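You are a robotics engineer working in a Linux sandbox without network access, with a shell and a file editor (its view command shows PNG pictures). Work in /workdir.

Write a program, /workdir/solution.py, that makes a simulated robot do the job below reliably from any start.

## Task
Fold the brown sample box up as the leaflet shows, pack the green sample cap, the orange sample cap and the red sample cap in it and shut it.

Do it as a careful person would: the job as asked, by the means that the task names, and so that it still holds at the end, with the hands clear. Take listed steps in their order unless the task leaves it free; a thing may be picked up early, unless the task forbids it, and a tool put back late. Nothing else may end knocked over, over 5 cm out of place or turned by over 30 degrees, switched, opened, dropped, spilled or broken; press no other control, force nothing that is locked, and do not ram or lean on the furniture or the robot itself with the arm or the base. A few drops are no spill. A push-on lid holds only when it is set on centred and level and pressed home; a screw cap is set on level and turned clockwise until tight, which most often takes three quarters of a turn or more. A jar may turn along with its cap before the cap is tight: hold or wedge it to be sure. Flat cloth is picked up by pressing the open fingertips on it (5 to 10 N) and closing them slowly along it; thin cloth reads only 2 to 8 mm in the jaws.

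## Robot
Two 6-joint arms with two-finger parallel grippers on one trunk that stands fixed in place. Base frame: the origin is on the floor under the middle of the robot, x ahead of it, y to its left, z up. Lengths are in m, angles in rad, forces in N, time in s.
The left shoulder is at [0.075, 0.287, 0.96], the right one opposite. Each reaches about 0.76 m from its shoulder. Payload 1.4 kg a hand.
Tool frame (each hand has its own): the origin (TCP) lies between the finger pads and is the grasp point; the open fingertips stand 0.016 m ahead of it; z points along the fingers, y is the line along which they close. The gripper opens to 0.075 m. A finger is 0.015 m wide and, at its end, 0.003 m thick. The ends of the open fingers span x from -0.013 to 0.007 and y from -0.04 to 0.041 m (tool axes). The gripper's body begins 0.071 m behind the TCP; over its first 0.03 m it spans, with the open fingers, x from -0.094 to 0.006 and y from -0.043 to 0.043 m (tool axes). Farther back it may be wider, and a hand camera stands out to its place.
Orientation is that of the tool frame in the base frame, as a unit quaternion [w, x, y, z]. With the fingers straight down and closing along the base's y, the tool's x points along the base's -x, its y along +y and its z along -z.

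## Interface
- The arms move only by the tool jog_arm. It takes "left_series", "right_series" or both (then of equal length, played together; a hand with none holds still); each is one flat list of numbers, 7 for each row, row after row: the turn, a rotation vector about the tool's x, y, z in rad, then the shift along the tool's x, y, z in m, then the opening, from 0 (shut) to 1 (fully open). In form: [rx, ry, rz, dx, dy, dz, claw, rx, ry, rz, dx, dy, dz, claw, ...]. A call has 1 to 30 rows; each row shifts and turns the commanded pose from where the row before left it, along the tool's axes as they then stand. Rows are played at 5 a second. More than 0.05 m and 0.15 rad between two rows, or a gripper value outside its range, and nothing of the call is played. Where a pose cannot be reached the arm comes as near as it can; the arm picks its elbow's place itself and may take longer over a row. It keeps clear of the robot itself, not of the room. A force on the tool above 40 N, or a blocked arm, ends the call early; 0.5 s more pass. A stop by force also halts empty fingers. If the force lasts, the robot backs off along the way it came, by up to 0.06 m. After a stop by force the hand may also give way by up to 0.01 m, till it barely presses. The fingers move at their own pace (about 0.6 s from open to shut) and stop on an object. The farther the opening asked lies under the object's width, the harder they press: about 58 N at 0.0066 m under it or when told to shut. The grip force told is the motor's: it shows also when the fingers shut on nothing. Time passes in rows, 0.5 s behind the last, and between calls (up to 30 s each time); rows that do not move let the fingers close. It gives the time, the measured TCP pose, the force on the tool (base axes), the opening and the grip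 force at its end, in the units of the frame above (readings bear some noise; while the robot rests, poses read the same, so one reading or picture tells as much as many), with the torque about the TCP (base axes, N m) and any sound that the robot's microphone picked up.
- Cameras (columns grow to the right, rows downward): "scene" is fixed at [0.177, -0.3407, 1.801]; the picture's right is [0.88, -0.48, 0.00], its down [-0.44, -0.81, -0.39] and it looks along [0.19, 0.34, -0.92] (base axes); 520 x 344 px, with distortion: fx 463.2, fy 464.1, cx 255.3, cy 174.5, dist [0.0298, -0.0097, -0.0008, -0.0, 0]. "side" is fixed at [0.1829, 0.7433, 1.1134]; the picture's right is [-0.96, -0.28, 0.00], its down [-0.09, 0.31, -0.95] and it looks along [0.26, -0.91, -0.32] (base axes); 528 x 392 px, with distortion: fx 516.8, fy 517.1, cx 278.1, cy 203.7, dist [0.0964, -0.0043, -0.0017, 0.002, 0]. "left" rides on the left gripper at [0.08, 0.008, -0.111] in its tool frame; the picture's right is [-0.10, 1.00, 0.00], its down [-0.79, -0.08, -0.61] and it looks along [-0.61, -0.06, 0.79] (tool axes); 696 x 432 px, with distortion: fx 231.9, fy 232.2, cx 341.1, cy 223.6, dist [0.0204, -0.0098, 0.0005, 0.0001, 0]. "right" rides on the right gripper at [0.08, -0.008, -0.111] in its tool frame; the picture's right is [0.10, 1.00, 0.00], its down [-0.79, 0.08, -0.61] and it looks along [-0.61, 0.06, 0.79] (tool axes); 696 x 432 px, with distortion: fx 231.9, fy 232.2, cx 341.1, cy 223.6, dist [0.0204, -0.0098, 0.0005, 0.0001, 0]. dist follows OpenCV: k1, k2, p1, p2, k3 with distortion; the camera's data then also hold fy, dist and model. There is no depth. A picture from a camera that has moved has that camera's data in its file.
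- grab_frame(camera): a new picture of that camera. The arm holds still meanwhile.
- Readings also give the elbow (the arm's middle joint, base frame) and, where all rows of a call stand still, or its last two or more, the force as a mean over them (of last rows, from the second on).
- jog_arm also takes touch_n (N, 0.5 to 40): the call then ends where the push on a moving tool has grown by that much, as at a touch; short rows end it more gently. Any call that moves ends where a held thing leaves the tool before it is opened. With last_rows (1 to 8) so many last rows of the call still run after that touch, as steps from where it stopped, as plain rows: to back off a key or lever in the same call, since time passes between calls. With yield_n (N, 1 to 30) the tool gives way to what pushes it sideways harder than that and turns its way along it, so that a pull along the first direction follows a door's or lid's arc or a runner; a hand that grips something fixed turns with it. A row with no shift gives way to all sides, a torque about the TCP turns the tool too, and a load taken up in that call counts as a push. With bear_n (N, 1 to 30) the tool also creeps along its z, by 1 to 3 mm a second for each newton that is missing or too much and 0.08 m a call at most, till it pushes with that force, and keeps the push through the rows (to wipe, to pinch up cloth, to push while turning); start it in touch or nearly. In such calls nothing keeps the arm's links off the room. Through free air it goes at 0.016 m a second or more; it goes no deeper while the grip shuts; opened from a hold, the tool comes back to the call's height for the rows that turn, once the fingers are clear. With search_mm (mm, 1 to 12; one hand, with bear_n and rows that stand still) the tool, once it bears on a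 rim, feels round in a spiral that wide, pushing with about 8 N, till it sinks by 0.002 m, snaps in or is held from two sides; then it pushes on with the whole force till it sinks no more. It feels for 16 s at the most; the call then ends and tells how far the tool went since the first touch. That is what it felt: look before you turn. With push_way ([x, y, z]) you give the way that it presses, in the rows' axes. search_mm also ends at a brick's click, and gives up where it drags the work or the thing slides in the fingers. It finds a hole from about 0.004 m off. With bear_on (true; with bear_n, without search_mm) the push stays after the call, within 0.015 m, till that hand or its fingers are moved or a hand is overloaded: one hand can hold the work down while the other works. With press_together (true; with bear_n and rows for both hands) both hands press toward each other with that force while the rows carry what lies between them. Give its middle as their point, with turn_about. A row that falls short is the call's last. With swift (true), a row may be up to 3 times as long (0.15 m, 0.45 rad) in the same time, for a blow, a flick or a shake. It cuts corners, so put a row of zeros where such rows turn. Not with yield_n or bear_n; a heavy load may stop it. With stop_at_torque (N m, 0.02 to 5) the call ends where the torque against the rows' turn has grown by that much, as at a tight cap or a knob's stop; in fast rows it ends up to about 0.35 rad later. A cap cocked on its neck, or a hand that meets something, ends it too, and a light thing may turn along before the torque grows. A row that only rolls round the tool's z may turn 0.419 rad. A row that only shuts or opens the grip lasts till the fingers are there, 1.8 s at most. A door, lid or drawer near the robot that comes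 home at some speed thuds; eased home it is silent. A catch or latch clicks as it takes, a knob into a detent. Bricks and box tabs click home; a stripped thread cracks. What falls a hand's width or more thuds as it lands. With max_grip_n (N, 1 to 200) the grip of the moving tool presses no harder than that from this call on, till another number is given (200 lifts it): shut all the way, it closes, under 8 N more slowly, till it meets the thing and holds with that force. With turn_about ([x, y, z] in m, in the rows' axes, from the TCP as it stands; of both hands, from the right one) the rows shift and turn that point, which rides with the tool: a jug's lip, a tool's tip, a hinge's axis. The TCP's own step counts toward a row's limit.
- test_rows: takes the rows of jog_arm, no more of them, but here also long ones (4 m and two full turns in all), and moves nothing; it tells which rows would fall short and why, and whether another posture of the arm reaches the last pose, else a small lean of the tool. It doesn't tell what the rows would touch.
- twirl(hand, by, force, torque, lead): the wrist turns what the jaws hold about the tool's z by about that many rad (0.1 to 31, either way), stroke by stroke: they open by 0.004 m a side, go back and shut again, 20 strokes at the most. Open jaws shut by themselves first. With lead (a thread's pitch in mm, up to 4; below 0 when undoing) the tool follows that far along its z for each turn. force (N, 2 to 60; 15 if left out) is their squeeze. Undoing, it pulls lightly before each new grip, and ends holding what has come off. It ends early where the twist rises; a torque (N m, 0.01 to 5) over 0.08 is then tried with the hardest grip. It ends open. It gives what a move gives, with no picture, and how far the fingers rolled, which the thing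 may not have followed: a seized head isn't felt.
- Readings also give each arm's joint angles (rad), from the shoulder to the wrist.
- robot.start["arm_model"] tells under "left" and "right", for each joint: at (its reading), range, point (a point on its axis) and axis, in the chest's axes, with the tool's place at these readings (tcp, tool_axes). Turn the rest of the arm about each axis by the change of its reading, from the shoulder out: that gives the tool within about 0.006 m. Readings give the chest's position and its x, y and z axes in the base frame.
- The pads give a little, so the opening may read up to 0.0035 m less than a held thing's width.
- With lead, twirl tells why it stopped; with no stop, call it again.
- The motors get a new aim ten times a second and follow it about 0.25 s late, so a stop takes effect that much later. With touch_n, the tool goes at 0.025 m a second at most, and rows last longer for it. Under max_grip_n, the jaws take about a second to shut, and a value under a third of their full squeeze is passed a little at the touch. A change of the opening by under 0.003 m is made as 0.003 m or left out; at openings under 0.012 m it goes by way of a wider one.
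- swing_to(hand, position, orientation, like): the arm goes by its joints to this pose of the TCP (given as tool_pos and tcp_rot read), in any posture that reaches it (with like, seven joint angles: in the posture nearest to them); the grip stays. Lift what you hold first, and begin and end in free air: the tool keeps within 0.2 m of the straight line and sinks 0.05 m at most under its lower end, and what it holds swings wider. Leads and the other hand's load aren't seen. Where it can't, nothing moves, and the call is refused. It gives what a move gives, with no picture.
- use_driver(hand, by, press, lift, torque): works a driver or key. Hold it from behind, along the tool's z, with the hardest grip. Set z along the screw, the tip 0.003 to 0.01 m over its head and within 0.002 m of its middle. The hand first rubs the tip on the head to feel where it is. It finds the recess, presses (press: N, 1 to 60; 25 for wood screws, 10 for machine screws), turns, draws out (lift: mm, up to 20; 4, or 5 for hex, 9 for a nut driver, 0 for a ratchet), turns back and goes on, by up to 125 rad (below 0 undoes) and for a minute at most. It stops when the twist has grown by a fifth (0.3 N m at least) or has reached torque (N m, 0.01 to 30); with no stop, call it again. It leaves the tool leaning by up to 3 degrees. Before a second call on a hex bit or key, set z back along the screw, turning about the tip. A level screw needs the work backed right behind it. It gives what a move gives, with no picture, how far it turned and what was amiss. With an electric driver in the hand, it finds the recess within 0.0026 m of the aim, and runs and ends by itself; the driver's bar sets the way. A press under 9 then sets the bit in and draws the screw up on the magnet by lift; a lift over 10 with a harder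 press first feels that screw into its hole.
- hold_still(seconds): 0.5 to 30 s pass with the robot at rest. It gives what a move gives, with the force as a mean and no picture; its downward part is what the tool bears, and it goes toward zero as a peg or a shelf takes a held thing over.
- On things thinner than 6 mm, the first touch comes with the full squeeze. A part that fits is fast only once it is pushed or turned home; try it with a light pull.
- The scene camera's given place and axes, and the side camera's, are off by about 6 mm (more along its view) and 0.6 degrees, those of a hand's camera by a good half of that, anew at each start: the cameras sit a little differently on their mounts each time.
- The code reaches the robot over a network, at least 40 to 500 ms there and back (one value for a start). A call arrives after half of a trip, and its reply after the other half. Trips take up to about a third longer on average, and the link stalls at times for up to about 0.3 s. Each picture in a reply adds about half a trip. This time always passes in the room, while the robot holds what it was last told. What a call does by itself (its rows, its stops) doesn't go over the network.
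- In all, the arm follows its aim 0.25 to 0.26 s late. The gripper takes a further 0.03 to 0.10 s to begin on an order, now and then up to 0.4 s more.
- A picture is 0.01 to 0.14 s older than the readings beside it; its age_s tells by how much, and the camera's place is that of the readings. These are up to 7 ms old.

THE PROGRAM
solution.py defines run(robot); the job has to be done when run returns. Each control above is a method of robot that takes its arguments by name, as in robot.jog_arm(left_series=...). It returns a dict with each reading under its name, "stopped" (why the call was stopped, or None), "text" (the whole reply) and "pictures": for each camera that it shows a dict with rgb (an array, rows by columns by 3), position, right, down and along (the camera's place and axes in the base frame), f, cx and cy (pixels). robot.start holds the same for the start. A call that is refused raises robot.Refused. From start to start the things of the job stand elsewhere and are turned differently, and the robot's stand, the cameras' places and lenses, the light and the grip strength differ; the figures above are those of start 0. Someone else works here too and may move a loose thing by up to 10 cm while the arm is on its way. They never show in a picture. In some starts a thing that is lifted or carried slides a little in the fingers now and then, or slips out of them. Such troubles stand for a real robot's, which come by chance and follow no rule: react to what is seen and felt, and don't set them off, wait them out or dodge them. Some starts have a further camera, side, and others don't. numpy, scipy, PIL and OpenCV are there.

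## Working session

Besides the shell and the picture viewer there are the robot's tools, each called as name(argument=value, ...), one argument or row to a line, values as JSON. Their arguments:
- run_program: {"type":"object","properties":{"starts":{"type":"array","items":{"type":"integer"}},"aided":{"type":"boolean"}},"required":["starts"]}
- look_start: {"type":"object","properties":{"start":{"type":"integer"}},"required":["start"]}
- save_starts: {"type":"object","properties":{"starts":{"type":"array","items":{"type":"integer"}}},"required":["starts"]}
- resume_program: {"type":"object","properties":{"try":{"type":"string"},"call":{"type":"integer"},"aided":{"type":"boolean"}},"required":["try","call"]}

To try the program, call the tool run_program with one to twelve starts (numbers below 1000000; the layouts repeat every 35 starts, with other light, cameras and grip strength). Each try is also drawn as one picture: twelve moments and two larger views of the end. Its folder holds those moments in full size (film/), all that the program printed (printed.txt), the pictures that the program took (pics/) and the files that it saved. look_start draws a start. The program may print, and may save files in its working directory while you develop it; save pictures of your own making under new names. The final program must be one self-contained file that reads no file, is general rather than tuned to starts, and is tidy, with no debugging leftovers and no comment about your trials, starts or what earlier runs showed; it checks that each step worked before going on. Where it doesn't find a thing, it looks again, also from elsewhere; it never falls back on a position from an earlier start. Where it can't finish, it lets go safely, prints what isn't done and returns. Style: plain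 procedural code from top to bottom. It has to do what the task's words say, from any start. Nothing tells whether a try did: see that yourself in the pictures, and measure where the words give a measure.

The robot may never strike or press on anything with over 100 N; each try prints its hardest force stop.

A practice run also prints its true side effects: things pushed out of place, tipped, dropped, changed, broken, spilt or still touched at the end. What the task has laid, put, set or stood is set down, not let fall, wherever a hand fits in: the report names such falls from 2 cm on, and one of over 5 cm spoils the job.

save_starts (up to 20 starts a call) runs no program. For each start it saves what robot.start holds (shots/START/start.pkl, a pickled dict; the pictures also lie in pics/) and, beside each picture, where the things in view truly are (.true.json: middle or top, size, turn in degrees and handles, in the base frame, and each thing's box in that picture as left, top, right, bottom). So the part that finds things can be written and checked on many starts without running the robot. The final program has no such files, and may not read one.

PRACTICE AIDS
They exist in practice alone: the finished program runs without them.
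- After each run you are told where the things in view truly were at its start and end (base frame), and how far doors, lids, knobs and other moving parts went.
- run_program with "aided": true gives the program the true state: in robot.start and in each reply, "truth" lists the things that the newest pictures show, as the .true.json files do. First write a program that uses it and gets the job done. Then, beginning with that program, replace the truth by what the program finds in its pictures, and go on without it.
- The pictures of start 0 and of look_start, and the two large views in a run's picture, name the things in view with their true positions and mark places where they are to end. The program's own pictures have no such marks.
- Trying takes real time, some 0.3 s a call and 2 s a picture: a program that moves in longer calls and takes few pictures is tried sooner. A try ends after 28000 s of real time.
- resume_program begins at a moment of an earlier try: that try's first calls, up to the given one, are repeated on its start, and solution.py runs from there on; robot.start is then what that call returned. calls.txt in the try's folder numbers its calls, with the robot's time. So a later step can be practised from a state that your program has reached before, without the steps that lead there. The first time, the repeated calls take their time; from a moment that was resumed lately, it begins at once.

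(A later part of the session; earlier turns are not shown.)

```bash
cd /workdir; awk '/step shutting/{f=1} f' runs/068_start101/out.txt | sed -n 60,100p | cut -c1-260 | sed 's/RS90 LFE90 RFE90//'; cat src/e_caps.py
```

```text
lower_lid:13     t1358 l[70 -0 29] e[0 -0 -3] w72 F[7 3 6]  LBE90 RBE90 WT94 IW85 BW91 lid63 LF49 LW88 box[-2 -0 -0.2]
tuck_flap:2      t1361 r[-113 -5 121] e[-3 -5 -4] w0 F[-1 1 -1]  LBE89 WT94 IW85 BW86 lid77 LF47 LW88 box[-3 1 -0.0]
tuck_flap:3      t1363 r[-65 -2 104] e[-2 -2 3] w38 F[0 -1 1]  LBE89 WT94 IW85 BW86 lid78 LF47 LW88 box[-3 1 0.1]
tuck_flap:4      t1364 r[-64 4 100] e[-1 4 -2] w38 F[-1 4 0]  LBE89 WT94 IW85 BW86 lid78 LF47 LW88 box[-3 1 0.1]
tuck_flap:6      t1367 l[57 8 26] e[-10 8 -5] w72 F[5 2 -0] r[-35 3 72] e[18 3 4] w38 F[-2 -1 5]  LBE89 WT94 IW85 BW85 lid80 LF47 LW88 box[-16 4 0.7]
tuck_flap:10     t1369 l[57 8 25] e[-9 8 -6] w72 F[5 2 -1] r[-34 3 70] e[17 3 7] w38 F[-2 0 5]  LBE89 WT94 IW85 BW85 lid81 LF47 LW88 box[-16 4 0.8]
tuck_flap:10     t1370 l[57 8 25] e[-9 8 -7] w72 F[3 3 -2] r[-33 3 69] e[18 3 6] w38 F[-1 0 6]  LBE89 WT94 IW85 BW85 lid81 LF47 LW88 box[-16 4 0.8]
tuck_flap:11     t1372 r[-41 2 55] e[12 2 9] w38 F[0 0 7]  LBE90 RBE90 WT94 IW85 BW91 lid85 LF39 LW88 box[-16 3 0.7]
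tuck_flap:10     t1374 l[57 2 27] e[-9 2 -4] w72 F[1 2 -3] r[-43 -2 59] e[5 -2 -4] w38 F[-1 1 0]  LBE90 WT94 IW85 BW90 lid83 LF47 LW88 box[-18 0 1.1]
tuck_flap:10     t1376 l[57 -2 30] e[-9 -2 -1] w72 F[0 1 -2] r[-46 -1 60] e[3 -1 -3] w38 F[-0 2 -1]  LBE90 WT94 IW85 BW90 lid83 LF47 LW88 box[-21 2 1.1]
tuck_flap:11     t1378 r[-46 1 54] e[4 1 8] w38 F[-0 -0 6]  LBE90 WT94 IW85 BW90 lid86 LF35 LW88 box[-21 2 1.1]
tuck_flap:10     t1380 l[60 -1 32] e[-7 -1 0] w72 F[-1 -1 -3] r[-46 1 59] e[1 1 -4] w38 F[-0 1 -1]  LBE90 WT94 IW85 BW90 lid84 LF47 LW88 box[-21 2 0.7]
tuck_flap:10     t1381 l[62 -0 31] e[-4 -0 -0] w72 F[-1 -1 -2] r[-45 1 60] e[1 1 -2] w38 F[-1 1 -2]  LBE90 WT94 IW85 BW90 lid83 LF47 LW88 box[-21 2 0.7]
tuck_flap:11     t1383 r[-47 2 55] e[2 2 9] w38 F[-0 -1 5]  LBE90 WT94 IW85 BW89 lid86 LF35 LW88 box[-21 2 0.7]
tuck_flap:10     t1385 l[64 0 31] e[-2 0 -1] w72 F[-2 -2 -2] r[-45 1 60] e[-1 1 -3] w38 F[-0 0 -2]  LBE89 WT94 IW85 BW88 lid85 LF47 LW88 box[-21 2 0.7]
tuck_flap:10     t1386 l[66 0 31] e[-1 0 -0] w72 F[-1 -1 -2] r[-45 1 61] e[-1 1 -2] w38 F[-0 1 -2]  LBE89 WT94 IW85 BW88 lid85 LF47 LW88 box[-21 2 0.7]
tuck_flap:11     t1388 r[-43 2 56] e[3 2 9] w38 F[-1 -2 6]  LBE89 WT94 IW85 BW86 lid89 LF35 LW88 box[-21 2 0.7]
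tuck_flap:10     t1390 l[66 0 31] e[-1 0 -0] w72 F[-1 -1 -1] r[-41 0 62] e[1 0 -1] w38 F[-1 1 -2]  LBE89 WT94 IW85 BW86 lid86 LF47 LW88 box[-21 2 0.7]
tuck_flap:10     t1392 l[67 -0 30] e[0 -0 -1] w72 F[-1 -1 -2] r[-42 1 62] e[0 1 -1] w38 F[-0 0 -2]  LBE89 WT94 IW85 BW86 lid86 LF47 LW88 box[-21 2 0.7]
tuck_flap:11     t1394 r[-42 1 58] e[2 1 11] w38 F[-0 -1 5]  LBE89 WT94 IW85 BW86 lid88 LF39 LW88 box[-21 2 0.7]
PRINT shut the lid: the flap doesn't get past the front wall
back_off:11      t1395 l[67 1 31] e[1 1 0] w75 F[0 -0 0]  LBE89 WT94 IW85 BW86 lid88 LF39 LW88 box[-21 2 0.7]
leave:2          t1396 l[83 -5 76] e[-6 -6 12] w75 F[-2 -3 -0]  LBE89 WT94 IW85 BW86 lid88 LF39 LW88 box[-21 2 0.7]
rise:6           t1398 l[84 -3 138] e[-5 -3 8] w75 F[0 1 -2]  LBE89 WT94 IW85 BW86 lid88 LF39 LW88 box[-21 2 0.7]
back_off:11      t1399 r[-38 2 59] e[4 1 2] w58 F[-0 2 2]  LBE89 WT94 IW85 BW91 lid86 LF32 LW88 box[-21 2 0.7]
leave:2          t1400 r[-56 10 87] e[5 1 -4] w58 F[1 1 -1]  LBE89 WT94 IW85 BW84 lid75 LF47 LW88 box[-50 10 -1.1]
rise:6           t1401 r[-57 5 130] e[4 -4 -0] w58 F[1 1 -2]  WT94 IW85 BW71 lid62 LF47 LW88 box[-77 6 -0.6]
rise:6           t1403 l[85 -2 192] e[-4 -3 6] w75 F[0 1 -2]  WT94 IW85 BW70 lid62 LF47 LW88 box[-80 7 -0.6]
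rise:6           t1404 r[-57 5 185] e[4 -4 -1] w58 F[1 -0 -2]  WT94 IW85 lid53 LF47 LW88 box[-82 8 -0.7]
survey:13        t1406 l[186 18 224] e[-2 1 8] w0 F[-3 -3 2] r[-110 82 210] e[-4 2 -6] w0 F[0 -4 1]  WT94 IW85 lid53 LF47 LW88 box[-82 8 -0.5]
  measure v106 hits443 share0.79 1.3s LS90 RS92 LFE86(90) RFE85(90) LBE87 RBE88 FW89 WT89(94) IW91(85) BW52 lid53 LF56(47) LW91 RW90
SURVEY 0.416 -0.121 101.7 LS90 RS92 LFE86(90) RFE85(90) LBE87 RBE88 FW89 WT89(94) IW91(85) BW52 lid53 LF56(47) LW91 RW90 box[-1 -1 -0.0]
## state 708 t1406 real2951 survey
come:3           t1412 r[0 94 87] e[0 -8 5] w30 F[-1 -1 4] l[440 51 177] e[-2 -6 7] w0 F[-1 -4 1]  WT94 IW85 BW36 lid65 LF86 LW88 box[26 10 8.1] z2 tilt1
hover:3          t1414 r[2 94 61] e[2 -8 9] w30 F[-1 0 8]  WT94 IW85 BW7 lid97 LF91 LW88 box[27 10 8.8] z1 tilt1
hover:4          t1415 r[3 94 56] e[3 -8 4] w30 F[-1 -1 11]  LBE90 WT94 IW85 BW-0 lid103 LF91 LW88 box[27 10 8.8]
take:3           t1417 r[14 104 43] e[14 2 21] w30 F[-6 2 28]  WT94 IW85 BW0 lid101 LF104 LW88 box[27 10 9.0] z7 tilt3
take:4           t1419 r[17 105 42] e[17 3 20] w0 F[-6 3 29]  WT94 IW85 BW0 lid103 LF102 LW88 box[35 4 9.2]
PRINT bring the box into place: the right hand isn't holding the card
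back_off:11      t1420 r[22 96 48] e[5 -8 6] w20 F[-0 2 5]  WT94 IW85 BW0 lid102 LF104 LW88 box[35 4 9.3] z6 tilt3
leave:2          t1421 r[18 98 80] e[5 -5 -1] w20 F[1 1 -1]  WT94 IW85 BW18 lid62 LF62 LW88 box[39 9 10.0]

# ---------------------------------------------------------------- handling the caps

# x, y, z in the tool frame and radius: the open fingertips, the gripper's body, the wrist and the camera
HAND_BALLS = np.array([(-5, -39, 6, 8), (-5, 39, 6, 8), (-70, -25, -90, 24), (-70, 25, -90, 24), (-15, -25, -90, 24),
                       (-15, 25, -90, 24), (-44, 0, -166, 42), (88, 0, -111, 34)]) / 1000
GRIP_HEIGHT = TABLE + 0.009
SLOTS = {"green": (-11, 59), "orange": (24, 0), "red": (-11, -59)}


def obstacles(colour):
    """What stands around a cap, as name -> (top, distance map)."""
    x, y = np.moveaxis(GRID, -1, 0)
    tops = [(solid[:, 2].max() - TABLE, solid) for solid in solids(NOW.box)]
    caps = [np.linalg.norm(GRID - place, axis=-1) - CAP_RADIUS for other, place in NOW.caps.items() if other != colour]
    return {"leaflets": (LEAFLET_TOP, NOW.leaflets),
            "trunk": (TRUNK[2], distances((x < TRUNK[0]) & (np.abs(y) < TRUNK[1]))),
            "walls": (TABLE + 0.046, distances(footprint([solid for top, solid in tops if top > 0.012]))),
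            "lid": (box_top(), distances(footprint([solid for top, solid in tops if top > 0.055]))),
            "caps": (TABLE + CAP_HEIGHT, np.min(caps + [np.ones(x.shape)], axis=0))}


def crowding(around, path):
    """A cost that grows as the hand, along a path, comes within 2 cm of what stands around."""
    balls = np.array([at + (HAND_BALLS[:, :3] - fingertip()) @ turn.T for at, turn in path])
    gaps = [np.maximum(sample(far, cell(balls)), balls[..., 2] - top) - HAND_BALLS[:, 3] for top, far in around.values()]
    return (np.maximum(0, 1 - np.array(gaps) / 0.02) ** 2).sum()


def plan_carry(colour, goal, end_yaw, tried):
    """The hand and the path that carry a cap low and level to its goal with the most room, or None. Grips at the
    yaws in tried are avoided."""
    start, around = NOW.caps[colour], obstacles(colour)
    elbowed = np.array([min(start[0], goal[0]), max(tuple(start), tuple(goal))[1]])
    options = []
    for detour, corner in enumerate(((start + goal) / 2, elbowed)):
        track = np.vstack([np.linspace(start, corner, 9), np.linspace(corner, goal, 9)[1:]])
        lifts = np.interp(sample(around["walls"][1], cell(track)), (0.06, 0.1), (0.068, 0.034))
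        places = np.column_stack([np.vstack([start, track, goal]), GRIP_HEIGHT + np.r_[0, lifts, 0.002]])
        for pitch, yaw in product((-15, 0, 10, 20, 30), range(-90, 91, 15)):
            for last in {yaw, -60, 60} if end_yaw is None else {end_yaw}:
                yaws = np.interp(range(len(places)), (3, 15), (yaw, last))
                path = [(at, facing(heading, pitch)) for at, heading in zip(places, yaws)]
                likeness = sum(max(0, 1 - abs(yaw - other) / 40) for other in tried)
                effort = 0.1 * detour + max(pitch, -3 * pitch) / 100 + (abs(yaw) + abs(last - yaw)) / 1000
                options.append((crowding(around, path) + likeness + effort, yaw, path))
    for _, yaw, path in sorted(options, key=lambda option: option[0]):
        for hand in HANDS[::1 if start[1] + goal[1] > 0 else -1]:
            hovers = [(at + 0.08 * UP, turn) for at, turn in (path[0], path[-1])]
            if all(can_reach(hand, at, turn, 75) for at, turn in hovers + path):
                tried.append(yaw)
                return hand, path
    return None


def locate(colour):
    """Looks for a cap from several places over the table."""
    for x, y in ((0.29, 0.29), (0.36, 0.12), (0.22, 0.42)):
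        for hand in HANDS:
            rise(hand, box_top() + 0.04)
        z = max(TABLE + 0.17, box_top() + 0.05)
        travel({hand: to(np.array([x, y * SIDE[hand], z]), facing(0), 75) for hand in HANDS}, hold=3)
        place = find_cap([take_view(camera) for camera in ("scene", *HANDS)], colour)
        if place is not None:
            NOW.caps[colour] = place
            return
    raise Trouble(f"the {colour} cap isn't to be seen")


def check_cap(hand):
    if not 50 < gap(hand) < 58.2:
        raise Trouble(f"the {hand} hand isn't holding the cap, or holds card with it")


def lower(hand, at):
    """Comes straight down to a place, with a little help against the joints' friction. Tells whether it got there."""
    go(hand, to(at), step=0.008, hold=2)
    if where(hand)[0][2] > at[2] + 0.004:
        go(hand, to(push=-2 * UP), hold=2)
    return where(hand)[0][2] < at[2] + 0.0065


def deliver(hand, path):
    """Carries the held cap along a path and lowers it at the end. Tells whether it got down."""
    go(hand, *[to(*step, push=np.zeros(3)) for step in path[1:-1]], hold=2)
    check_cap(hand)
    settle(hand, tries=1)
    return lower(hand, path[-1][0])


def carry_cap(colour, hand, path):
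    """Looks at the cap from close by, takes it and sets it down. If its place is blocked, it is put back."""
    at, turn = path[0]
    come(hand, to(at + 0.08 * UP, turn, 75))
    go(hand, to(at + 0.07 * UP), hold=4)
    seen = find_cap([take_view(hand)], colour)
    if seen is None or norm(seen - at[:2]) > 0.025:
        raise Trouble("it isn't where it was")
    path = [(np.append(seen, place[2]), axes) for place, axes in path[:2]] + path[2:]
    go(hand, to(path[0][0] + 0.026 * UP), step=0.015, hold=2)
    settle(hand, tries=1)
    if not lower(hand, path[0][0]):
        raise Trouble("the fingers don't get down beside it")
    go(hand, to(gap=0), hold=3, max_grip_n=15)
    check_cap(hand)
    arrived = deliver(hand, path)
    if not arrived:
        deliver(hand, path[::-1])
    check_cap(hand)
    NOW.caps[colour], at = where(hand)[0][:2], ARM[hand].aim["at"]
    go(hand, to(gap=66), to(), to(at + 0.04 * UP, push=np.zeros(3)), to(at + 0.08 * UP), hold=0, max_grip_n=FULL_GRIP)
    if not arrived:
        raise Trouble("it doesn't get down to its place")


def reach_map(*hands):
    """The distance of each cell from the nearest shoulder of these hands."""
    return np.min([np.linalg.norm(GRID - shoulder(hand)[:2], axis=-1) for hand in hands], axis=0)


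def best_place(colour, worth):
    """The cell of most worth among those where a cap stands safely and can be taken up again."""
    around, reach = obstacles(colour), reach_map(*HANDS)
    fits = ((distances(~NOW.free) > 0.045) & (around["caps"][1] > 0.055) & (around["walls"][1] > 0.05)
            & (reach > 0.21) & (reach < 0.56) & (around["trunk"][1] > 0.11))
    worth = worth + 0.2 * np.minimum(around["leaflets"][1], 0.13)
    return GRID.reshape(-1, 2)[np.where(fits, worth, -np.inf).argmax()]


def move_cap(colour, worth=None):
    """Sets a cap down in its slot in the box or, given each cell's worth, at the best place on the table. Goes by way
    of a handier place if no one grip serves. Finds the box and the cap anew after any trouble."""
    tried = []
    for _ in range(8):
        goal = spot(*SLOTS[colour])[:2] if worth is None else best_place(colour, worth)
        try:
            plan = plan_carry(colour, goal, wrap(NOW.box["yaw"] - 90) if worth is None else None, tried)
            if plan:
                return carry_cap(colour, *plan)
            halfway = (NOW.caps[colour] + goal) / 2
            handy = best_place(colour, -np.linalg.norm(GRID - halfway, axis=-1) - 3 * np.abs(reach_map(*HANDS) - 0.34))
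            plan = plan_carry(colour, handy, None, tried)
            if not plan:
                raise Trouble("it is out of reach")
            carry_cap(colour, *plan)
            tried = []
        except (Trouble, NOW.robot.Refused) as trouble:
            print(f"{colour} cap: {trouble}")
            back_off()
            survey()
            locate(colour)
    raise Trouble(f"couldn't move the {colour} cap")


def working_area(route, box):
    """The distance of each cell from where the box, and the hands lying low beside it, will pass."""
    pieces = []
    poses = [[NOW.box[key] for key in POSE]] + [NOW.places[name] for name in route]
    for a, b in zip(poses, poses[1:]):
        for share in np.linspace(0, 1, 12):
            pose = np.add(a, share * np.array([b[0] - a[0], b[1] - a[1], wrap(b[2] - a[2])]))
            pieces += [solid[solid[:, 2] < TABLE + 0.05] for solid in solids({**box, **dict(zip(POSE, pose))})]
    for name, (x, y, yaw) in zip(route, poses[1:]):
        pieces += [flat([x, y]) + flat(zone) / 1000 @ about(UP, yaw).T for zone in LOW_ZONES.get(name, [])]
    return distances(footprint([piece for piece in pieces if len(piece)]))


def clear_way(route, **folds):
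    """Parks the caps away from where the box, with the given folds, will be worked on."""
    leeway = np.minimum(working_area(route, {**NOW.box, **folds}), 0.07)
    for colour in CAPS * 2:
        place = NOW.caps[colour]
        effort = 0.02 * np.linalg.norm(GRID - place, axis=-1) + 0.1 * np.maximum(reach_map(*HANDS), 0.42)
        worth = leeway - effort - (GRID[..., 1] * place[1] < 0)
        present, better = sample(leeway, cell(np.array([place, best_place(colour, worth)])))
        if present < min(0.045, better - 0.012):
            move_cap(colour, worth)
```

```bash
cd /workdir; for s in 80 101 85 96 88 91; do echo "=== $s"; grep -n -B4 -A0 "PRINT" runs/068_start$s/out.txt | grep -v "^--" | grep -v "rest:3\|## state\|measure v\|SURVEY\|survey:13" | cut -c1-250 | head -24; done 2>&1 | grep -v "tuck_flap\|folded, packed" | head -90
```

```text
=== 80
99-drag_stroke:32   t165 l[249 0 16] e[3 0 3] w0 F[-0 -1 2] r[-88 -123 9] e[0 -2 -4] w0 F[0 0 2]  box[2 -4 -0.2]
100-drag_stroke:33   t167 l[248 0 7] e[2 0 4] w0 F[-1 2 11] r[-87 -124 4] e[1 -3 1] w0 F[1 0 14]  box[2 -4 -0.2]
101-  !! 172.4 ['stopped in row 23 (right hand): the force on the tool passed its limit at 40 N (the readings are from after the stop); the commanded pose is now the measured one']
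102-drag_stroke:34   t172 l[124 190 2] e[0 0 0] w0 F[-0 0 1] r[105 -171 5] e[0 0 0] w0 F[-0 0 1]  box[14 -36 56.5]
103:PRINT turn the blank round: a move was cut short (stopped in row 23 (right hand): the force on the tool passed its limit at 40 N (the readings are from after the stop); the commanded pose is now the measured one)
=== 101
100-drag_stroke:32   t158 l[246 2 13] e[-0 2 0] w0 F[-1 0 2] r[-91 -118 7] e[-3 3 -6] w0 F[0 0 2]  box[-0 -3 0.4]
101-drag_stroke:33   t160 l[248 2 7] e[2 2 4] w0 F[-1 -0 12] r[-89 -119 4] e[-1 2 1] w0 F[1 -1 13]  box[-0 -3 0.4]
102-  !! 163.6 ['stopped in row 17 (right hand): the force on the tool passed its limit at 40 N (the readings are from after the stop); the commanded pose is now the measured one']
103-drag_stroke:34   t164 l[182 151 5] e[0 0 0] w0 F[-3 4 2] r[42 -182 5] e[0 0 0] w0 F[2 -2 4]  box[-1 -17 39.0]
104:PRINT turn the blank round: a move was cut short (stopped in row 17 (right hand): the force on the tool passed its limit at 40 N (the readings are from after the stop); the commanded pose is now the measured one)
725:PRINT shut the lid: the flap doesn't get past the front wall
770:PRINT shut the lid: the flap doesn't get past the front wall
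784-hover:3          t1414 r[2 94 61] e[2 -8 9] w30 F[-1 0 8] RS90 LFE90 RFE90 WT94 IW85 BW7 lid97 LF91 LW88 box[27 10 8.8] z1 tilt1
785-hover:4          t1415 r[3 94 56] e[3 -8 4] w30 F[-1 -1 11] RS90 LFE90 RFE90 LBE90 WT94 IW85 BW-0 lid103 LF91 LW88 box[27 10 8.8]
786-take:3           t1417 r[14 104 43] e[14 2 21] w30 F[-6 2 28] RS90 LFE90 RFE90 WT94 IW85 BW0 lid101 LF104 LW88 box[27 10 9.0] z7 tilt3
787-take:4           t1419 r[17 105 42] e[17 3 20] w0 F[-6 3 29] RS90 LFE90 RFE90 WT94 IW85 BW0 lid103 LF102 LW88 box[35 4 9.2]
788:PRINT bring the box into place: the right hand isn't holding the card
799:PRINT shut the lid: the box can't be made out in the pictures
854:PRINT shut the lid: the box can't be made out in the pictures
859:PRINT Stopped: couldn't shut the lid. Not done: shutting the lid.
=== 85
276-fold_ear:17      t499 l[39 -85 25] e[3 -1 -1] w2 F[-2 2 -3] LS88 LBE85 RBE146 box[3 -2 1.5]
277-fold_ear:20      t510 l[70 -69 25] e[5 -0 -1] w2 F[-2 3 -2] LS88 LBE85 RBE86 box[4 -2 1.8]
278-  !! 511.9 ["left hand out of reach, approached as far as the arm can: row 1 (row 1: the arm can't take that pose from this posture; short by 0.0 m and 0.052 rad)"]
279-leave:2          t512 l[70 -68 25] e[0 0 0] w30 F[-0 -1 -1] LS88 LBE85 RBE86 box[3 -2 1.8]
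280:PRINT fold the right back ear: a move was cut short (None)
305-hover:3          t551 r[-3 125 28] e[-3 23 -24] w30 F[0 0 2] LBE85 RBE86 box[-2 -1 0.7]
306-hover:4          t552 r[-3 111 33] e[-3 9 -19] w30 F[1 0 -2] LBE85 RBE86 box[0 -12 1.3]
307-  !! 554.1 ['stopped in row 5 (right hand): the force on the tool passed its limit at 40 N (the readings are from after the stop); the commanded pose is now the measured one']
308-take:3           t554 r[-5 125 4] e[0 0 0] w30 F[1 0 7] LS89 LBE85 RBE86 box[0 -14 1.3]
309:PRINT bring the box into place: a move was cut short (stopped in row 5 (right hand): the force on the tool passed its limit at 40 N (the readings are from after the stop); the commanded pose is now the measured one)
=== 96
253-fold_ear:17      t412 r[37 84 24] e[2 0 -2] w2 F[-3 -3 -3] LBE145 RBE-15 box[3 2 -2.2]
254-fold_ear:20      t423 r[69 68 26] e[4 -0 -0] w2 F[-2 -3 -3] LS88 LBE86 RBE-15 box[3 3 -1.7]
255-  !! 424.3 ["right hand out of reach, approached as far as the arm can: row 1 (row 1: the arm can't take that pose from this posture; short by 0.0 m and 0.052 rad)"]
256-leave:2          t424 r[69 68 26] e[0 0 0] w30 F[-0 -0 -1] LS88 LBE85 RBE-15 box[3 3 -1.7]
257:PRINT fold the left back ear: a move was cut short (None)
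=== 88
152-pinch:7          t212 r[41 84 3] e[1 7 0] w59 F[4 2 19]  box[-0 3 0.5]
153-pinch:8          t215 r[42 87 3] e[2 11 -0] w48 F[4 6 17] LS48 box[-1 1 0.4]
154-  !! 215.4 ['stopped in row 1 (right hand): the force on the tool passed its limit at 40 N (the readings are from after the stop); the commanded pose is now the measured one']
155-pinch:9          t215 r[41 88 4] e[0 0 0] w75 F[-1 0 6] LS22 box[-1 -2 0.7]
156:PRINT lift the left side: a move was cut short (stopped in row 1 (right hand): the force on the tool passed its limit at 40 N (the readings are from after the stop); the commanded pose is now the measured one)
=== 91
609-fold_on_lid:17   t1304 l[157 -73 94] e[1 7 -1] w2 F[3 2 5] RS89 LFE90 RFE90 RBE86 BW40 lid2 LF-4 RW152 box[-0 0 0.7]
610-fold_on_lid:20   t1317 l[148 -97 102] e[-1 0 -1] w2 F[5 1 3] RS89 LFE90 RFE90 RBE86 BW38 lid5 RW90 box[0 -1 0.0]
611-  !! 1319.2 ["left hand out of reach, approached as far as the arm can: row 1 (row 1: the arm can't take that pose from this posture; short by 0.0 m and 0.052 rad)"]
612-leave:2          t1319 l[148 -97 102] e[0 0 0] w30 F[0 -1 -0] RS89 LFE90 RFE90 RBE86 BW38 RW90 box[0 -1 0.0]
613:PRINT fold the right wing: a move was cut short (None)
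626-hover:3          t1342 r[3 133 26] e[3 31 -26] w30 F[-1 -0 2] RS89 LFE90 RFE90 RBE86 box[-1 0 -0.0]
627-hover:4          t1344 r[4 116 35] e[4 14 -17] w30 F[0 0 -2] RS89 LFE90 RFE90 RBE86 box[1 -9 0.7]
628-take:3           t1346 r[3 128 2] e[3 26 -20] w30 F[1 0 2] RS89 LFE90 RFE90 RBE86 box[2 -11 0.9]
629-take:4           t1349 r[3 126 1] e[3 24 -21] w0 F[0 -0 2] RS89 LFE90 RFE90 RBE86 box[2 -12 1.2]
630:PRINT bring the box into place: the right hand isn't holding the card
665-hover:3          t1420 r[-80 7 34] e[-18 7 -22] w0 F[0 0 2] RS89 LFE90 RFE90 RBE86 box[0 -1 -0.0]
666-hover:4          t1422 r[-71 5 40] e[-9 5 -16] w0 F[-1 0 -2] RS89 LFE90 RFE90 RBE86 box[0 -1 0.2]
667-  !! 1424.7 ['stopped in row 10 (right hand): the force on the tool passed its limit at 40 N (the readings are from after the stop); the commanded pose is now the measured one']
668-press:3          t1425 r[-84 29 3] e[0 0 0] w0 F[1 1 0] RS89 LFE90 RFE90 RBE86 box[9 1 1.0]
669:PRINT fold the flap: a move was cut short (stopped in row 10 (right hand): the force on the tool passed its limit at 40 N (the readings are from after the stop); the commanded pose is now the measured one)
```

```bash
cd /workdir; sed -n '268,306p' runs/068_start85/out.txt | cut -c1-210; ls runs/068_start85; grep -n "51[0-2]\.[0-9]" runs/068_start85/calls.txt | cut -c1-400
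```

```text
come:3           t477 r[-0 58 73] e[-0 4 -5] w0 F[5 -0 -0] l[75 -288 171] e[-4 3 1] w0 F[-2 1 1] LS88 LBE85 box[0 0 0.2]
hover:3          t479 r[0 54 15] e[0 -0 0] w0 F[-0 -0 2] LS88 LBE85 box[0 0 0.2]
press:3          t482 r[2 55 3] e[2 1 0] w0 F[-1 -0 13] LS88 LBE85 box[0 0 0.2]
come:3           t487 l[97 -106 82] e[2 -2 -1] w40 F[0 0 2] LS88 LBE85 box[0 0 0.2]
hover:3          t488 l[98 -105 51] e[2 -1 -1] w40 F[-0 -0 1] LS88 LBE85 box[0 0 0.2]
hover:4          t490 l[95 -106 50] e[-1 -2 -3] w40 F[-2 2 -0] LS88 LBE85 box[0 0 0.2]
take:3           t491 l[95 -106 25] e[-1 -2 2] w40 F[-1 -0 2] LS88 LBE85 box[0 0 0.2]
take:4           t494 l[94 -98 25] e[-2 6 2] w2 F[-1 -0 2] LS88 LBE85 RBE9 box[-0 -0 0.2]
fold_ear:17      t499 l[39 -85 25] e[3 -1 -1] w2 F[-2 2 -3] LS88 LBE85 RBE146 box[3 -2 1.5]
fold_ear:20      t510 l[70 -69 25] e[5 -0 -1] w2 F[-2 3 -2] LS88 LBE85 RBE86 box[4 -2 1.8]
  !! 511.9 ["left hand out of reach, approached as far as the arm can: row 1 (row 1: the arm can't take that pose from this posture; short by 0.0 m and 0.052 rad)"]
leave:2          t512 l[70 -68 25] e[0 0 0] w30 F[-0 -1 -1] LS88 LBE85 RBE86 box[3 -2 1.8]
PRINT fold the right back ear: a move was cut short (None)
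back_off:11      t513 l[67 -63 32] e[-2 6 6] w50 F[1 -2 -1] LS88 LBE85 RBE86 box[3 -2 1.8]
leave:2          t514 l[60 -54 81] e[-9 16 15] w50 F[1 -0 -1] LS88 LBE85 RBE86 box[3 -2 1.8]
rise:6           t516 l[61 -57 144] e[-8 13 14] w50 F[1 -0 -2] LS88 LBE85 RBE86 box[3 -2 1.8]
back_off:11      t517 r[3 45 8] e[-0 -9 6] w19 F[-0 -1 13] LS88 LBE85 RBE86 box[3 -2 1.9]
leave:2          t518 r[17 75 9] e[10 2 -28] w20 F[-5 -2 2] LS88 LBE85 RBE86 box[14 28 0.0]
rise:6           t520 r[17 84 87] e[10 11 -43] w20 F[0 1 -2] LS88 LBE85 RBE86 box[19 35 -0.7]
survey:13        t524 l[38 -149 145] e[-7 9 15] w0 F[-3 2 1] r[126 145 98] e[13 11 -32] w0 F[-4 -0 -0] LS88 LBE85 RBE86 box[19 35 -0.8]
  measure v47 hits305 share0.94 0.5s LS91(88) RS89 LFE87 RFE87 LBE87 RBE58(86)
SURVEY 0.402 -0.002 192.1 LS91(88) RS89 LFE87 RFE87 LBE87 RBE58(86) box[-0 1 0.2]
## state 261 t524 real927 survey
## state 261 t524 real927 step the front wall
come:3           t526 r[13 115 44] e[13 13 -38] w30 F[5 1 -1] l[58 -313 181] e[-9 11 11] w0 F[-3 1 1] LS88 LBE85 box[-0 1 0.3]
hover:3          t528 r[19 121 15] e[19 19 -37] w30 F[-0 -1 1] LS82 LBE85 box[-0 5 -0.2]
hover:4          t529 r[17 120 18] e[17 18 -34] w30 F[2 -0 -1] LS82 LBE85 box[-0 5 -0.2]
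take:3           t531 r[13 121 3] e[13 19 -19] w30 F[0 -0 6] LS82 LBE85 box[-0 6 -0.4]
take:4           t533 r[13 118 2] e[13 16 -20] w2 F[1 -0 6] LBE85 box[1 15 0.4]
carry_stroke:17  t538 r[96 89 6] e[16 7 -18] w2 F[-3 -0 0] LBE85 BW2 box[6 40 -53.6] z3 tilt2
leave:2          t540 r[-1 107 57] e[-1 5 -17] w30 F[-0 0 -0] LS89 LBE85 box[-6 17 2.8]
rise:6           t541 r[5 116 81] e[5 14 -19] w30 F[0 1 -2] LS89 LBE85 box[-6 17 2.8]
survey:13        t544 l[160 -70 139] e[-10 2 9] w0 F[4 1 -0] r[-39 153 115] e[-0 11 -15] w0 F[-1 -4 -0] LS89 LBE85 box[-6 17 2.7]
  measure v49 hits365 share0.96 0.5s LS90 RS89 LFE87 RFE87 LBE87 RBE87
SURVEY 0.405 -0.041 137.9 LS90 RS89 LFE87 RFE87 LBE87 RBE87 box[-1 0 0.5]
## state 272 t544 real969 survey
come:3           t550 r[-3 121 57] e[-3 19 -25] w30 F[-1 1 2] l[320 -162 184] e[-9 1 14] w0 F[-3 -2 0] LS89 LBE85 RBE86 box[-1 0 0.5]
hover:3          t551 r[-3 125 28] e[-3 23 -24] w30 F[0 0 2] LBE85 RBE86 box[-2 -1 0.7]
hover:4          t552 r[-3 111 33] e[-3 9 -19] w30 F[1 0 -2] LBE85 RBE86 box[0 -12 1.3]
calls.txt
film
film.png
out.txt
pics
printed.txt
solution.py
states
views
251:251 510.4 s jog_arm
252:252 511.9 s jog_arm
```

```bash
cd /workdir; grep -c "out of reach, appr" runs/0[56]*/out.txt | grep -v ":0"; grep -h "out of reach, appr" runs/0[56]*/out.txt | cut -c1-220 | head -20; sed -n '252,275p' runs/068_start96/out.txt | cut -c1-200
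```

```text
runs/050_start0/out.txt:1
runs/055_start0/out.txt:1
runs/061_start1/out.txt:8
runs/063_start12/out.txt:1
runs/065_start14/out.txt:2
runs/065_start43/out.txt:6
runs/066_start43/out.txt:3
runs/067_start63/out.txt:6
runs/068_start85/out.txt:1
runs/068_start91/out.txt:2
runs/068_start96/out.txt:2
  !! 940.9 ['left hand out of reach, approached as far as the arm can: row 2 (row 2: the arm would meet the other arm; short by 0.007 m and 0.07 rad)']
  !! 1024.2 ["left hand out of reach, approached as far as the arm can: row 1 (row 1: the arm would meet the robot's body; short by 0.017 m and 0.052 rad)"]
  !! 954.9 ["right hand out of reach, approached as far as the arm can: row 3 (row 3: the arm would meet the robot's body; short by 0.006 m and 0.0 rad)"]
  !! 967.8 ["right hand out of reach, approached as far as the arm can: row 2 (row 2: the arm would meet the robot's body; short by 0.004 m and 0.0 rad)"]
  !! 1432.4 ["left hand out of reach, approached as far as the arm can: row 2 (row 2: the arm would meet the robot's body; short by 0.014 m and 0.0 rad)"]
  !! 1443.3 ["left hand out of reach, approached as far as the arm can: row 1 (row 1: the arm would meet the robot's body; short by 0.019 m and 0.052 rad)"]
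  !! 1454.6 ["left hand out of reach, approached as far as the arm can: row 1 (row 1: the arm would meet the robot's body; short by 0.017 m and 0.035 rad)"]
  !! 1465.9 ["left hand out of reach, approached as far as the arm can: row 1 (row 1: the arm would meet the robot's body; short by 0.018 m and 0.052 rad)"]
  !! 1477.3 ["left hand out of reach, approached as far as the arm can: row 1 (row 1: the arm would meet the robot's body; short by 0.017 m and 0.035 rad)"]
  !! 1488.7 ["left hand out of reach, approached as far as the arm can: row 1 (row 1: the arm would meet the robot's body; short by 0.018 m and 0.052 rad)"]
  !! 1676.8 ['left hand out of reach, approached as far as the arm can: row 2 (row 2: the arm would meet the other arm; short by 0.014 m and 0.017 rad)']
  !! 775.1 ["left hand out of reach, approached as far as the arm can: row 7 (row 7: the arm would meet the robot's body; short by 0.004 m and 0.0 rad)"]
  !! 776.0 ["left hand out of reach, approached as far as the arm can: row 1 (row 1: the arm would meet the robot's body; short by 0.014 m and 0.017 rad)"]
  !! 790.8 ["left hand out of reach, approached as far as the arm can: row 1 (row 1: the arm would meet the robot's body; short by 0.012 m and 0.017 rad)"]
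  !! 803.4 ["right hand out of reach, approached as far as the arm can: row 11 (row 11: the arm would meet the robot's body; short by 0.02 m and 0.105 rad)"]
  !! 814.1 ["left hand out of reach, approached as far as the arm can: row 13 (row 13: the arm would meet the robot's body; short by 0.006 m and 0.017 rad)"]
  !! 825.8 ["right hand out of reach, approached as far as the arm can: row 14 (row 14: the arm would meet the robot's body; short by 0.014 m and 0.105 rad)"]
  !! 836.5 ["right hand out of reach, approached as far as the arm can: row 9 (row 9: the arm would meet the robot's body; short by 0.008 m and 0.035 rad)"]
  !! 847.0 ["left hand out of reach, approached as far as the arm can: row 13 (row 13: the arm would meet the robot's body; short by 0.004 m and 0.017 rad)"]
  !! 5.4 ["right hand out of reach, approached as far as the arm can: row 11 (row 11: the arm would meet the robot's body; short by 0.009 m and 0.052 rad)"]
take:4           t407 r[95 98 24] e[-1 -5 1] w2 F[-1 0 2] LBE9 RBE-15 box[-0 -0 0.3]
fold_ear:17      t412 r[37 84 24] e[2 0 -2] w2 F[-3 -3 -3] LBE145 RBE-15 box[3 2 -2.2]
fold_ear:20      t423 r[69 68 26] e[4 -0 -0] w2 F[-2 -3 -3] LS88 LBE86 RBE-15 box[3 3 -1.7]
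  !! 424.3 ["right hand out of reach, approached as far as the arm can: row 1 (row 1: the arm can't take that pose from this posture; short by 0.0 m and 0.052 rad)"]
leave:2          t424 r[69 68 26] e[0 0 0] w30 F[-0 -0 -1] LS88 LBE85 RBE-15 box[3 3 -1.7]
PRINT fold the left back ear: a move was cut short (None)
back_off:11      t425 l[3 -43 7] e[-0 9 6] w19 F[0 0 14] LS88 LBE85 RBE-15 box[3 3 -1.7]
leave:2          t427 l[12 -68 9] e[5 2 -28] w20 F[-5 3 0] LS88 LBE85 RBE-15 box[10 -18 0.1]
rise:6           t428 l[15 -72 94] e[8 -2 -36] w20 F[1 -1 -2] LS88 LBE85 RBE-15 box[12 -22 0.8]
  !! 429.5 ['right hand out of reach, approached as far as the arm can: row 1 (row 1: the arm would meet the other arm; short by 0.011 m and 0.0 rad)']
back_off:11      t430 r[69 69 26] e[0 0 0] w50 F[0 1 0] LS88 LBE85 RBE-15 box[12 -22 0.8]
leave:2          t431 r[62 60 75] e[-7 -12 9] w50 F[2 0 -2] LS88 LBE85 RBE-15 box[12 -22 0.8]
rise:6           t432 r[62 60 137] e[-7 -11 7] w50 F[0 -1 -0] LS88 LBE85 RBE-15 box[12 -22 0.8]
survey:13        t436 l[104 -135 146] e[-7 1 16] w0 F[-4 0 1] r[42 153 138] e[-5 -4 8] w0 F[-3 -3 0] LS88 LBE85 RBE-15 box[12 -22 0.7]
  measure v45 hits350 share0.94 0.5s LS89 RS89 LFE87 RFE-15 LBE62(85) RBE-17
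SURVEY 0.411 -0.007 168.1 LS89 RS89 LFE87 RFE-15 LBE62(85) RBE-17 box[-0 -1 0.2]
## state 237 t436 real773 survey
come:3           t438 l[-12 -102 90] e[-12 0 8] w30 F[6 -2 -1] r[59 350 175] e[-10 -5 5] w0 F[-3 0 1] LBE85 RBE-15 box[-0 -1 0.3]
hover:3          t440 l[-9 -103 62] e[-9 -1 10] w30 F[-0 0 2] LBE85 RBE-15 box[-0 -1 0.3]
hover:4          t441 l[-0 -102 54] e[-0 0 2] w30 F[-0 -0 2] LBE85 RBE-15 box[-0 -1 0.2]
take:3           t442 l[2 -101 21] e[2 1 -1] w30 F[0 -0 1] LBE85 RBE-15 box[-0 -1 0.2]
take:4           t445 l[1 -100 21] e[1 2 -1] w2 F[-1 0 3] LBE85 RBE-15 box[0 -2 -0.2]
carry_stroke:17  t448 l[50 -132 35] e[-4 1 11] w2 F[-5 1 -1] RS86 LBE85 RBE-15 box[3 -44 26.1] z11 tilt3
leave:2          t449 l[-14 -92 93] e[-14 10 19] w30 F[-0 -1 -1] RS86 LBE85 RBE-15 box[-7 0 0.2]
```

```bash
cd /workdir; grep -n -B2 -A7 "out of reach, appr" runs/067_start63/out.txt | cut -c1-170 | head -50; echo; grep -n -B2 -A8 "out of reach, appr" runs/065_start14/out.txt | cut -c1-170 | head -30
```

```text
653-tuck_flap:10     t1283 l[66 0 32] e[-1 0 1] w72 F[8 4 2] r[-52 3 57] e[-1 3 -6] w38 F[-4 -1 3] RS89 LFE90 RFE90 LBE90 WT90 IW89 BW90 lid74 LF114 box[-1 4 0.4]
654-tuck_flap:11     t1285 r[-52 3 47] e[0 3 1] w38 F[-4 0 3] RS89 LFE90 RFE90 LBE90 WT90 IW89 BW90 lid80 LF116 box[-1 4 -0.1]
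655:  !! 1288.5 ['right hand out of reach, approached as far as the arm can: row 9 (row 9: the arm would meet the other arm; short by 0.008 m and 0.017 rad)']
656-close_lid:6      t1288 l[64 -1 33] e[0 0 0] w72 F[0 -1 1] r[-60 3 42] e[0 0 0] w38 F[-1 -0 9] RS89 LFE90 RFE90 LBE89 IW89 BW88 lid95 LF85 box[-3 4 -0.5]
657-PRINT shut the lid: a move was cut short (None)
658-back_off:11      t1290 l[62 -2 33] e[-1 -2 0] w75 F[1 -2 1] RS89 LFE90 RFE90 LBE89 IW89 BW88 lid95 LF85 box[-3 4 -0.5]
659:  !! 1291.0 ['left hand out of reach, approached as far as the arm can: row 3 (row 3: the arm would meet the other arm; short by 0.028 m and 0.035 rad)']
660-leave:2          t1291 l[63 -2 33] e[0 0 0] w75 F[-0 -2 1] RS89 LFE90 RFE90 LBE89 IW89 BW88 lid95 LF85 box[-3 4 -0.5]
661:  !! 1292.1 ['left hand out of reach, approached as far as the arm can: row 1 (row 1: the arm would meet the other arm; short by 0.04 m and 0.035 rad)']
662-rise:5           t1292 l[63 -2 33] e[0 0 0] w75 F[-0 -1 1] RS89 LFE90 RFE90 LBE89 IW89 BW88 lid95 LF85 box[-3 4 -0.5]
663-back_off:11      t1293 r[-58 2 43] e[2 -1 1] w57 F[-2 0 7] RS89 LFE90 RFE90 LBE89 WT90 IW89 BW87 lid96 LF83 box[-9 5 0.8]
664-leave:2          t1295 r[-60 19 64] e[-1 8 -18] w58 F[-1 1 -2] RS89 LFE90 RFE90 LBE89 WT90 IW89 BW87 lid96 LF84 box[-11 6 0.7]
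665-rise:5           t1296 r[-57 13 115] e[2 3 -15] w58 F[0 -0 -1] RS90 LFE90 RFE90 LBE89 WT90 IW89 BW87 lid96 LF84 box[-11 6 0.6]
666:  !! 1297.7 ['left hand out of reach, approached as far as the arm can: row 4 (row 4: the arm would meet the other arm; short by 0.009 m and 0.0 rad)']
667-rise:5           t1298 l[64 -3 116] e[0 0 0] w75 F[1 -0 -3] RS90 LFE90 RFE90 LBE89 WT90 IW89 BW87 lid96 LF84 box[-11 6 0.7]
668-PRINT Stopped: a move was cut short (None). Not done: shutting the lid.
669-back_off:11      t1299 l[65 -1 117] e[1 1 1] w75 F[1 -0 -3] RS90 LFE90 RFE90 LBE89 WT90 IW89 BW87 lid96 LF84 box[-11 6 0.7]
670:  !! 1300.2 ['left hand out of reach, approached as far as the arm can: row 3 (row 3: the arm would meet the other arm; short by 0.036 m and 0.052 rad)']
671-leave:2          t1300 l[65 -2 117] e[0 0 0] w75 F[2 1 -3] RS90 LFE90 RFE90 LBE89 WT90 IW89 BW87 lid96 LF84 box[-11 6 0.7]
672:  !! 1301.2 ['left hand out of reach, approached as far as the arm can: row 1 (row 1: the arm would meet the other arm; short by 0.028 m and 0.035 rad)']
673-rise:5           t1301 l[65 -1 117] e[0 0 0] w75 F[2 0 -3] RS90 LFE90 RFE90 LBE89 WT90 IW89 BW87 lid96 LF84 box[-11 6 0.7]
674-back_off:11      t1302 r[-70 21 120] e[-7 1 2] w75 F[-1 -1 -1] RS90 LFE90 RFE90 LBE89 WT90 IW89 BW87 lid96 LF84 box[-11 6 0.7]
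675-leave:2          t1304 r[-59 16 171] e[1 -10 14] w75 F[-1 -1 -1] RS90 LFE90 RFE90 LBE89 WT90 IW89 BW87 lid96 LF84 box[-11 6 0.6]
676-## state 611 t1304 real2546 end

432-carry_cap:15     t772 l[-106 136 52] e[7 11 -11] w56 F[7 2 -0] LFE90 RFE90 LBE85 RBE85 WT92 IW87 box[-1 0 -0.1]
433-carry_cap:17     t773 l[-118 126 59] e[-4 1 -4] w56 F[1 0 -2] LFE90 RFE90 LBE85 RBE85 WT92 IW87 box[-1 0 -0.1]
434:  !! 775.1 ["left hand out of reach, approached as far as the arm can: row 7 (row 7: the arm would meet the robot's body; short by 0.004 m and 0.0 rad)"]
435-carry_cap:18     t775 l[-114 124 13] e[0 0 0] w56 F[-1 -1 2] LFE90 RFE90 LBE85 RBE85 WT92 IW87 box[-1 0 -0.1]
436-PRINT green cap: a move was cut short (None)
437:  !! 776.0 ["left hand out of reach, approached as far as the arm can: row 1 (row 1: the arm would meet the robot's body; short by 0.014 m and 0.017 rad)"]
438-back_off:9       t776 l[-114 124 13] e[0 0 0] w56 F[-0 0 1] LFE90 RFE90 LBE85 RBE85 WT92 IW87 box[-1 0 -0.1]
439-rise:5           t777 l[-117 122 78] e[-2 -2 -6] w56 F[-0 0 -1] LFE90 RFE90 LBE85 RBE85 WT92 IW87 box[-1 0 -0.1]
440-locate:6         t782 l[351 -2 173] e[3 -7 3] w74 F[-1 -3 1] r[-228 82 173] e[-2 -5 3] w75 F[-0 4 -2] LFE90 RFE90 LBE85 RBE85 WT92 IW87 box[-1 0 0.1]
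441-  cap green 3 [ 0.2358 -0.1858] [-1.9  4.8]
442-come:3           t785 r[-120 129 93] e[-4 3 4] w75 F[0 -3 -0] l[363 15 173] e[2 -8 3] w74 F[-1 -2 0] LFE90 RFE90 LBE85 RBE85 WT92 IW87 box[-1 0 -0.1]
443-carry_cap:3      t786 r[-118 127 79] e[-3 1 0] w75 F[-1 -0 2] LFE90 RFE90 LBE85 RBE85 WT92 IW87 box[-1 0 -0.1]
444-  cap green 1 [ 0.2385 -0.1933] [ 0.8 -2.7]
445-carry_cap:8      t788 r[-128 123 36] e[-5 -1 1] w75 F[1 0 2] LFE90 RFE90 LBE85 RBE85 WT92 IW87 box[-1 0 -0.1]
```

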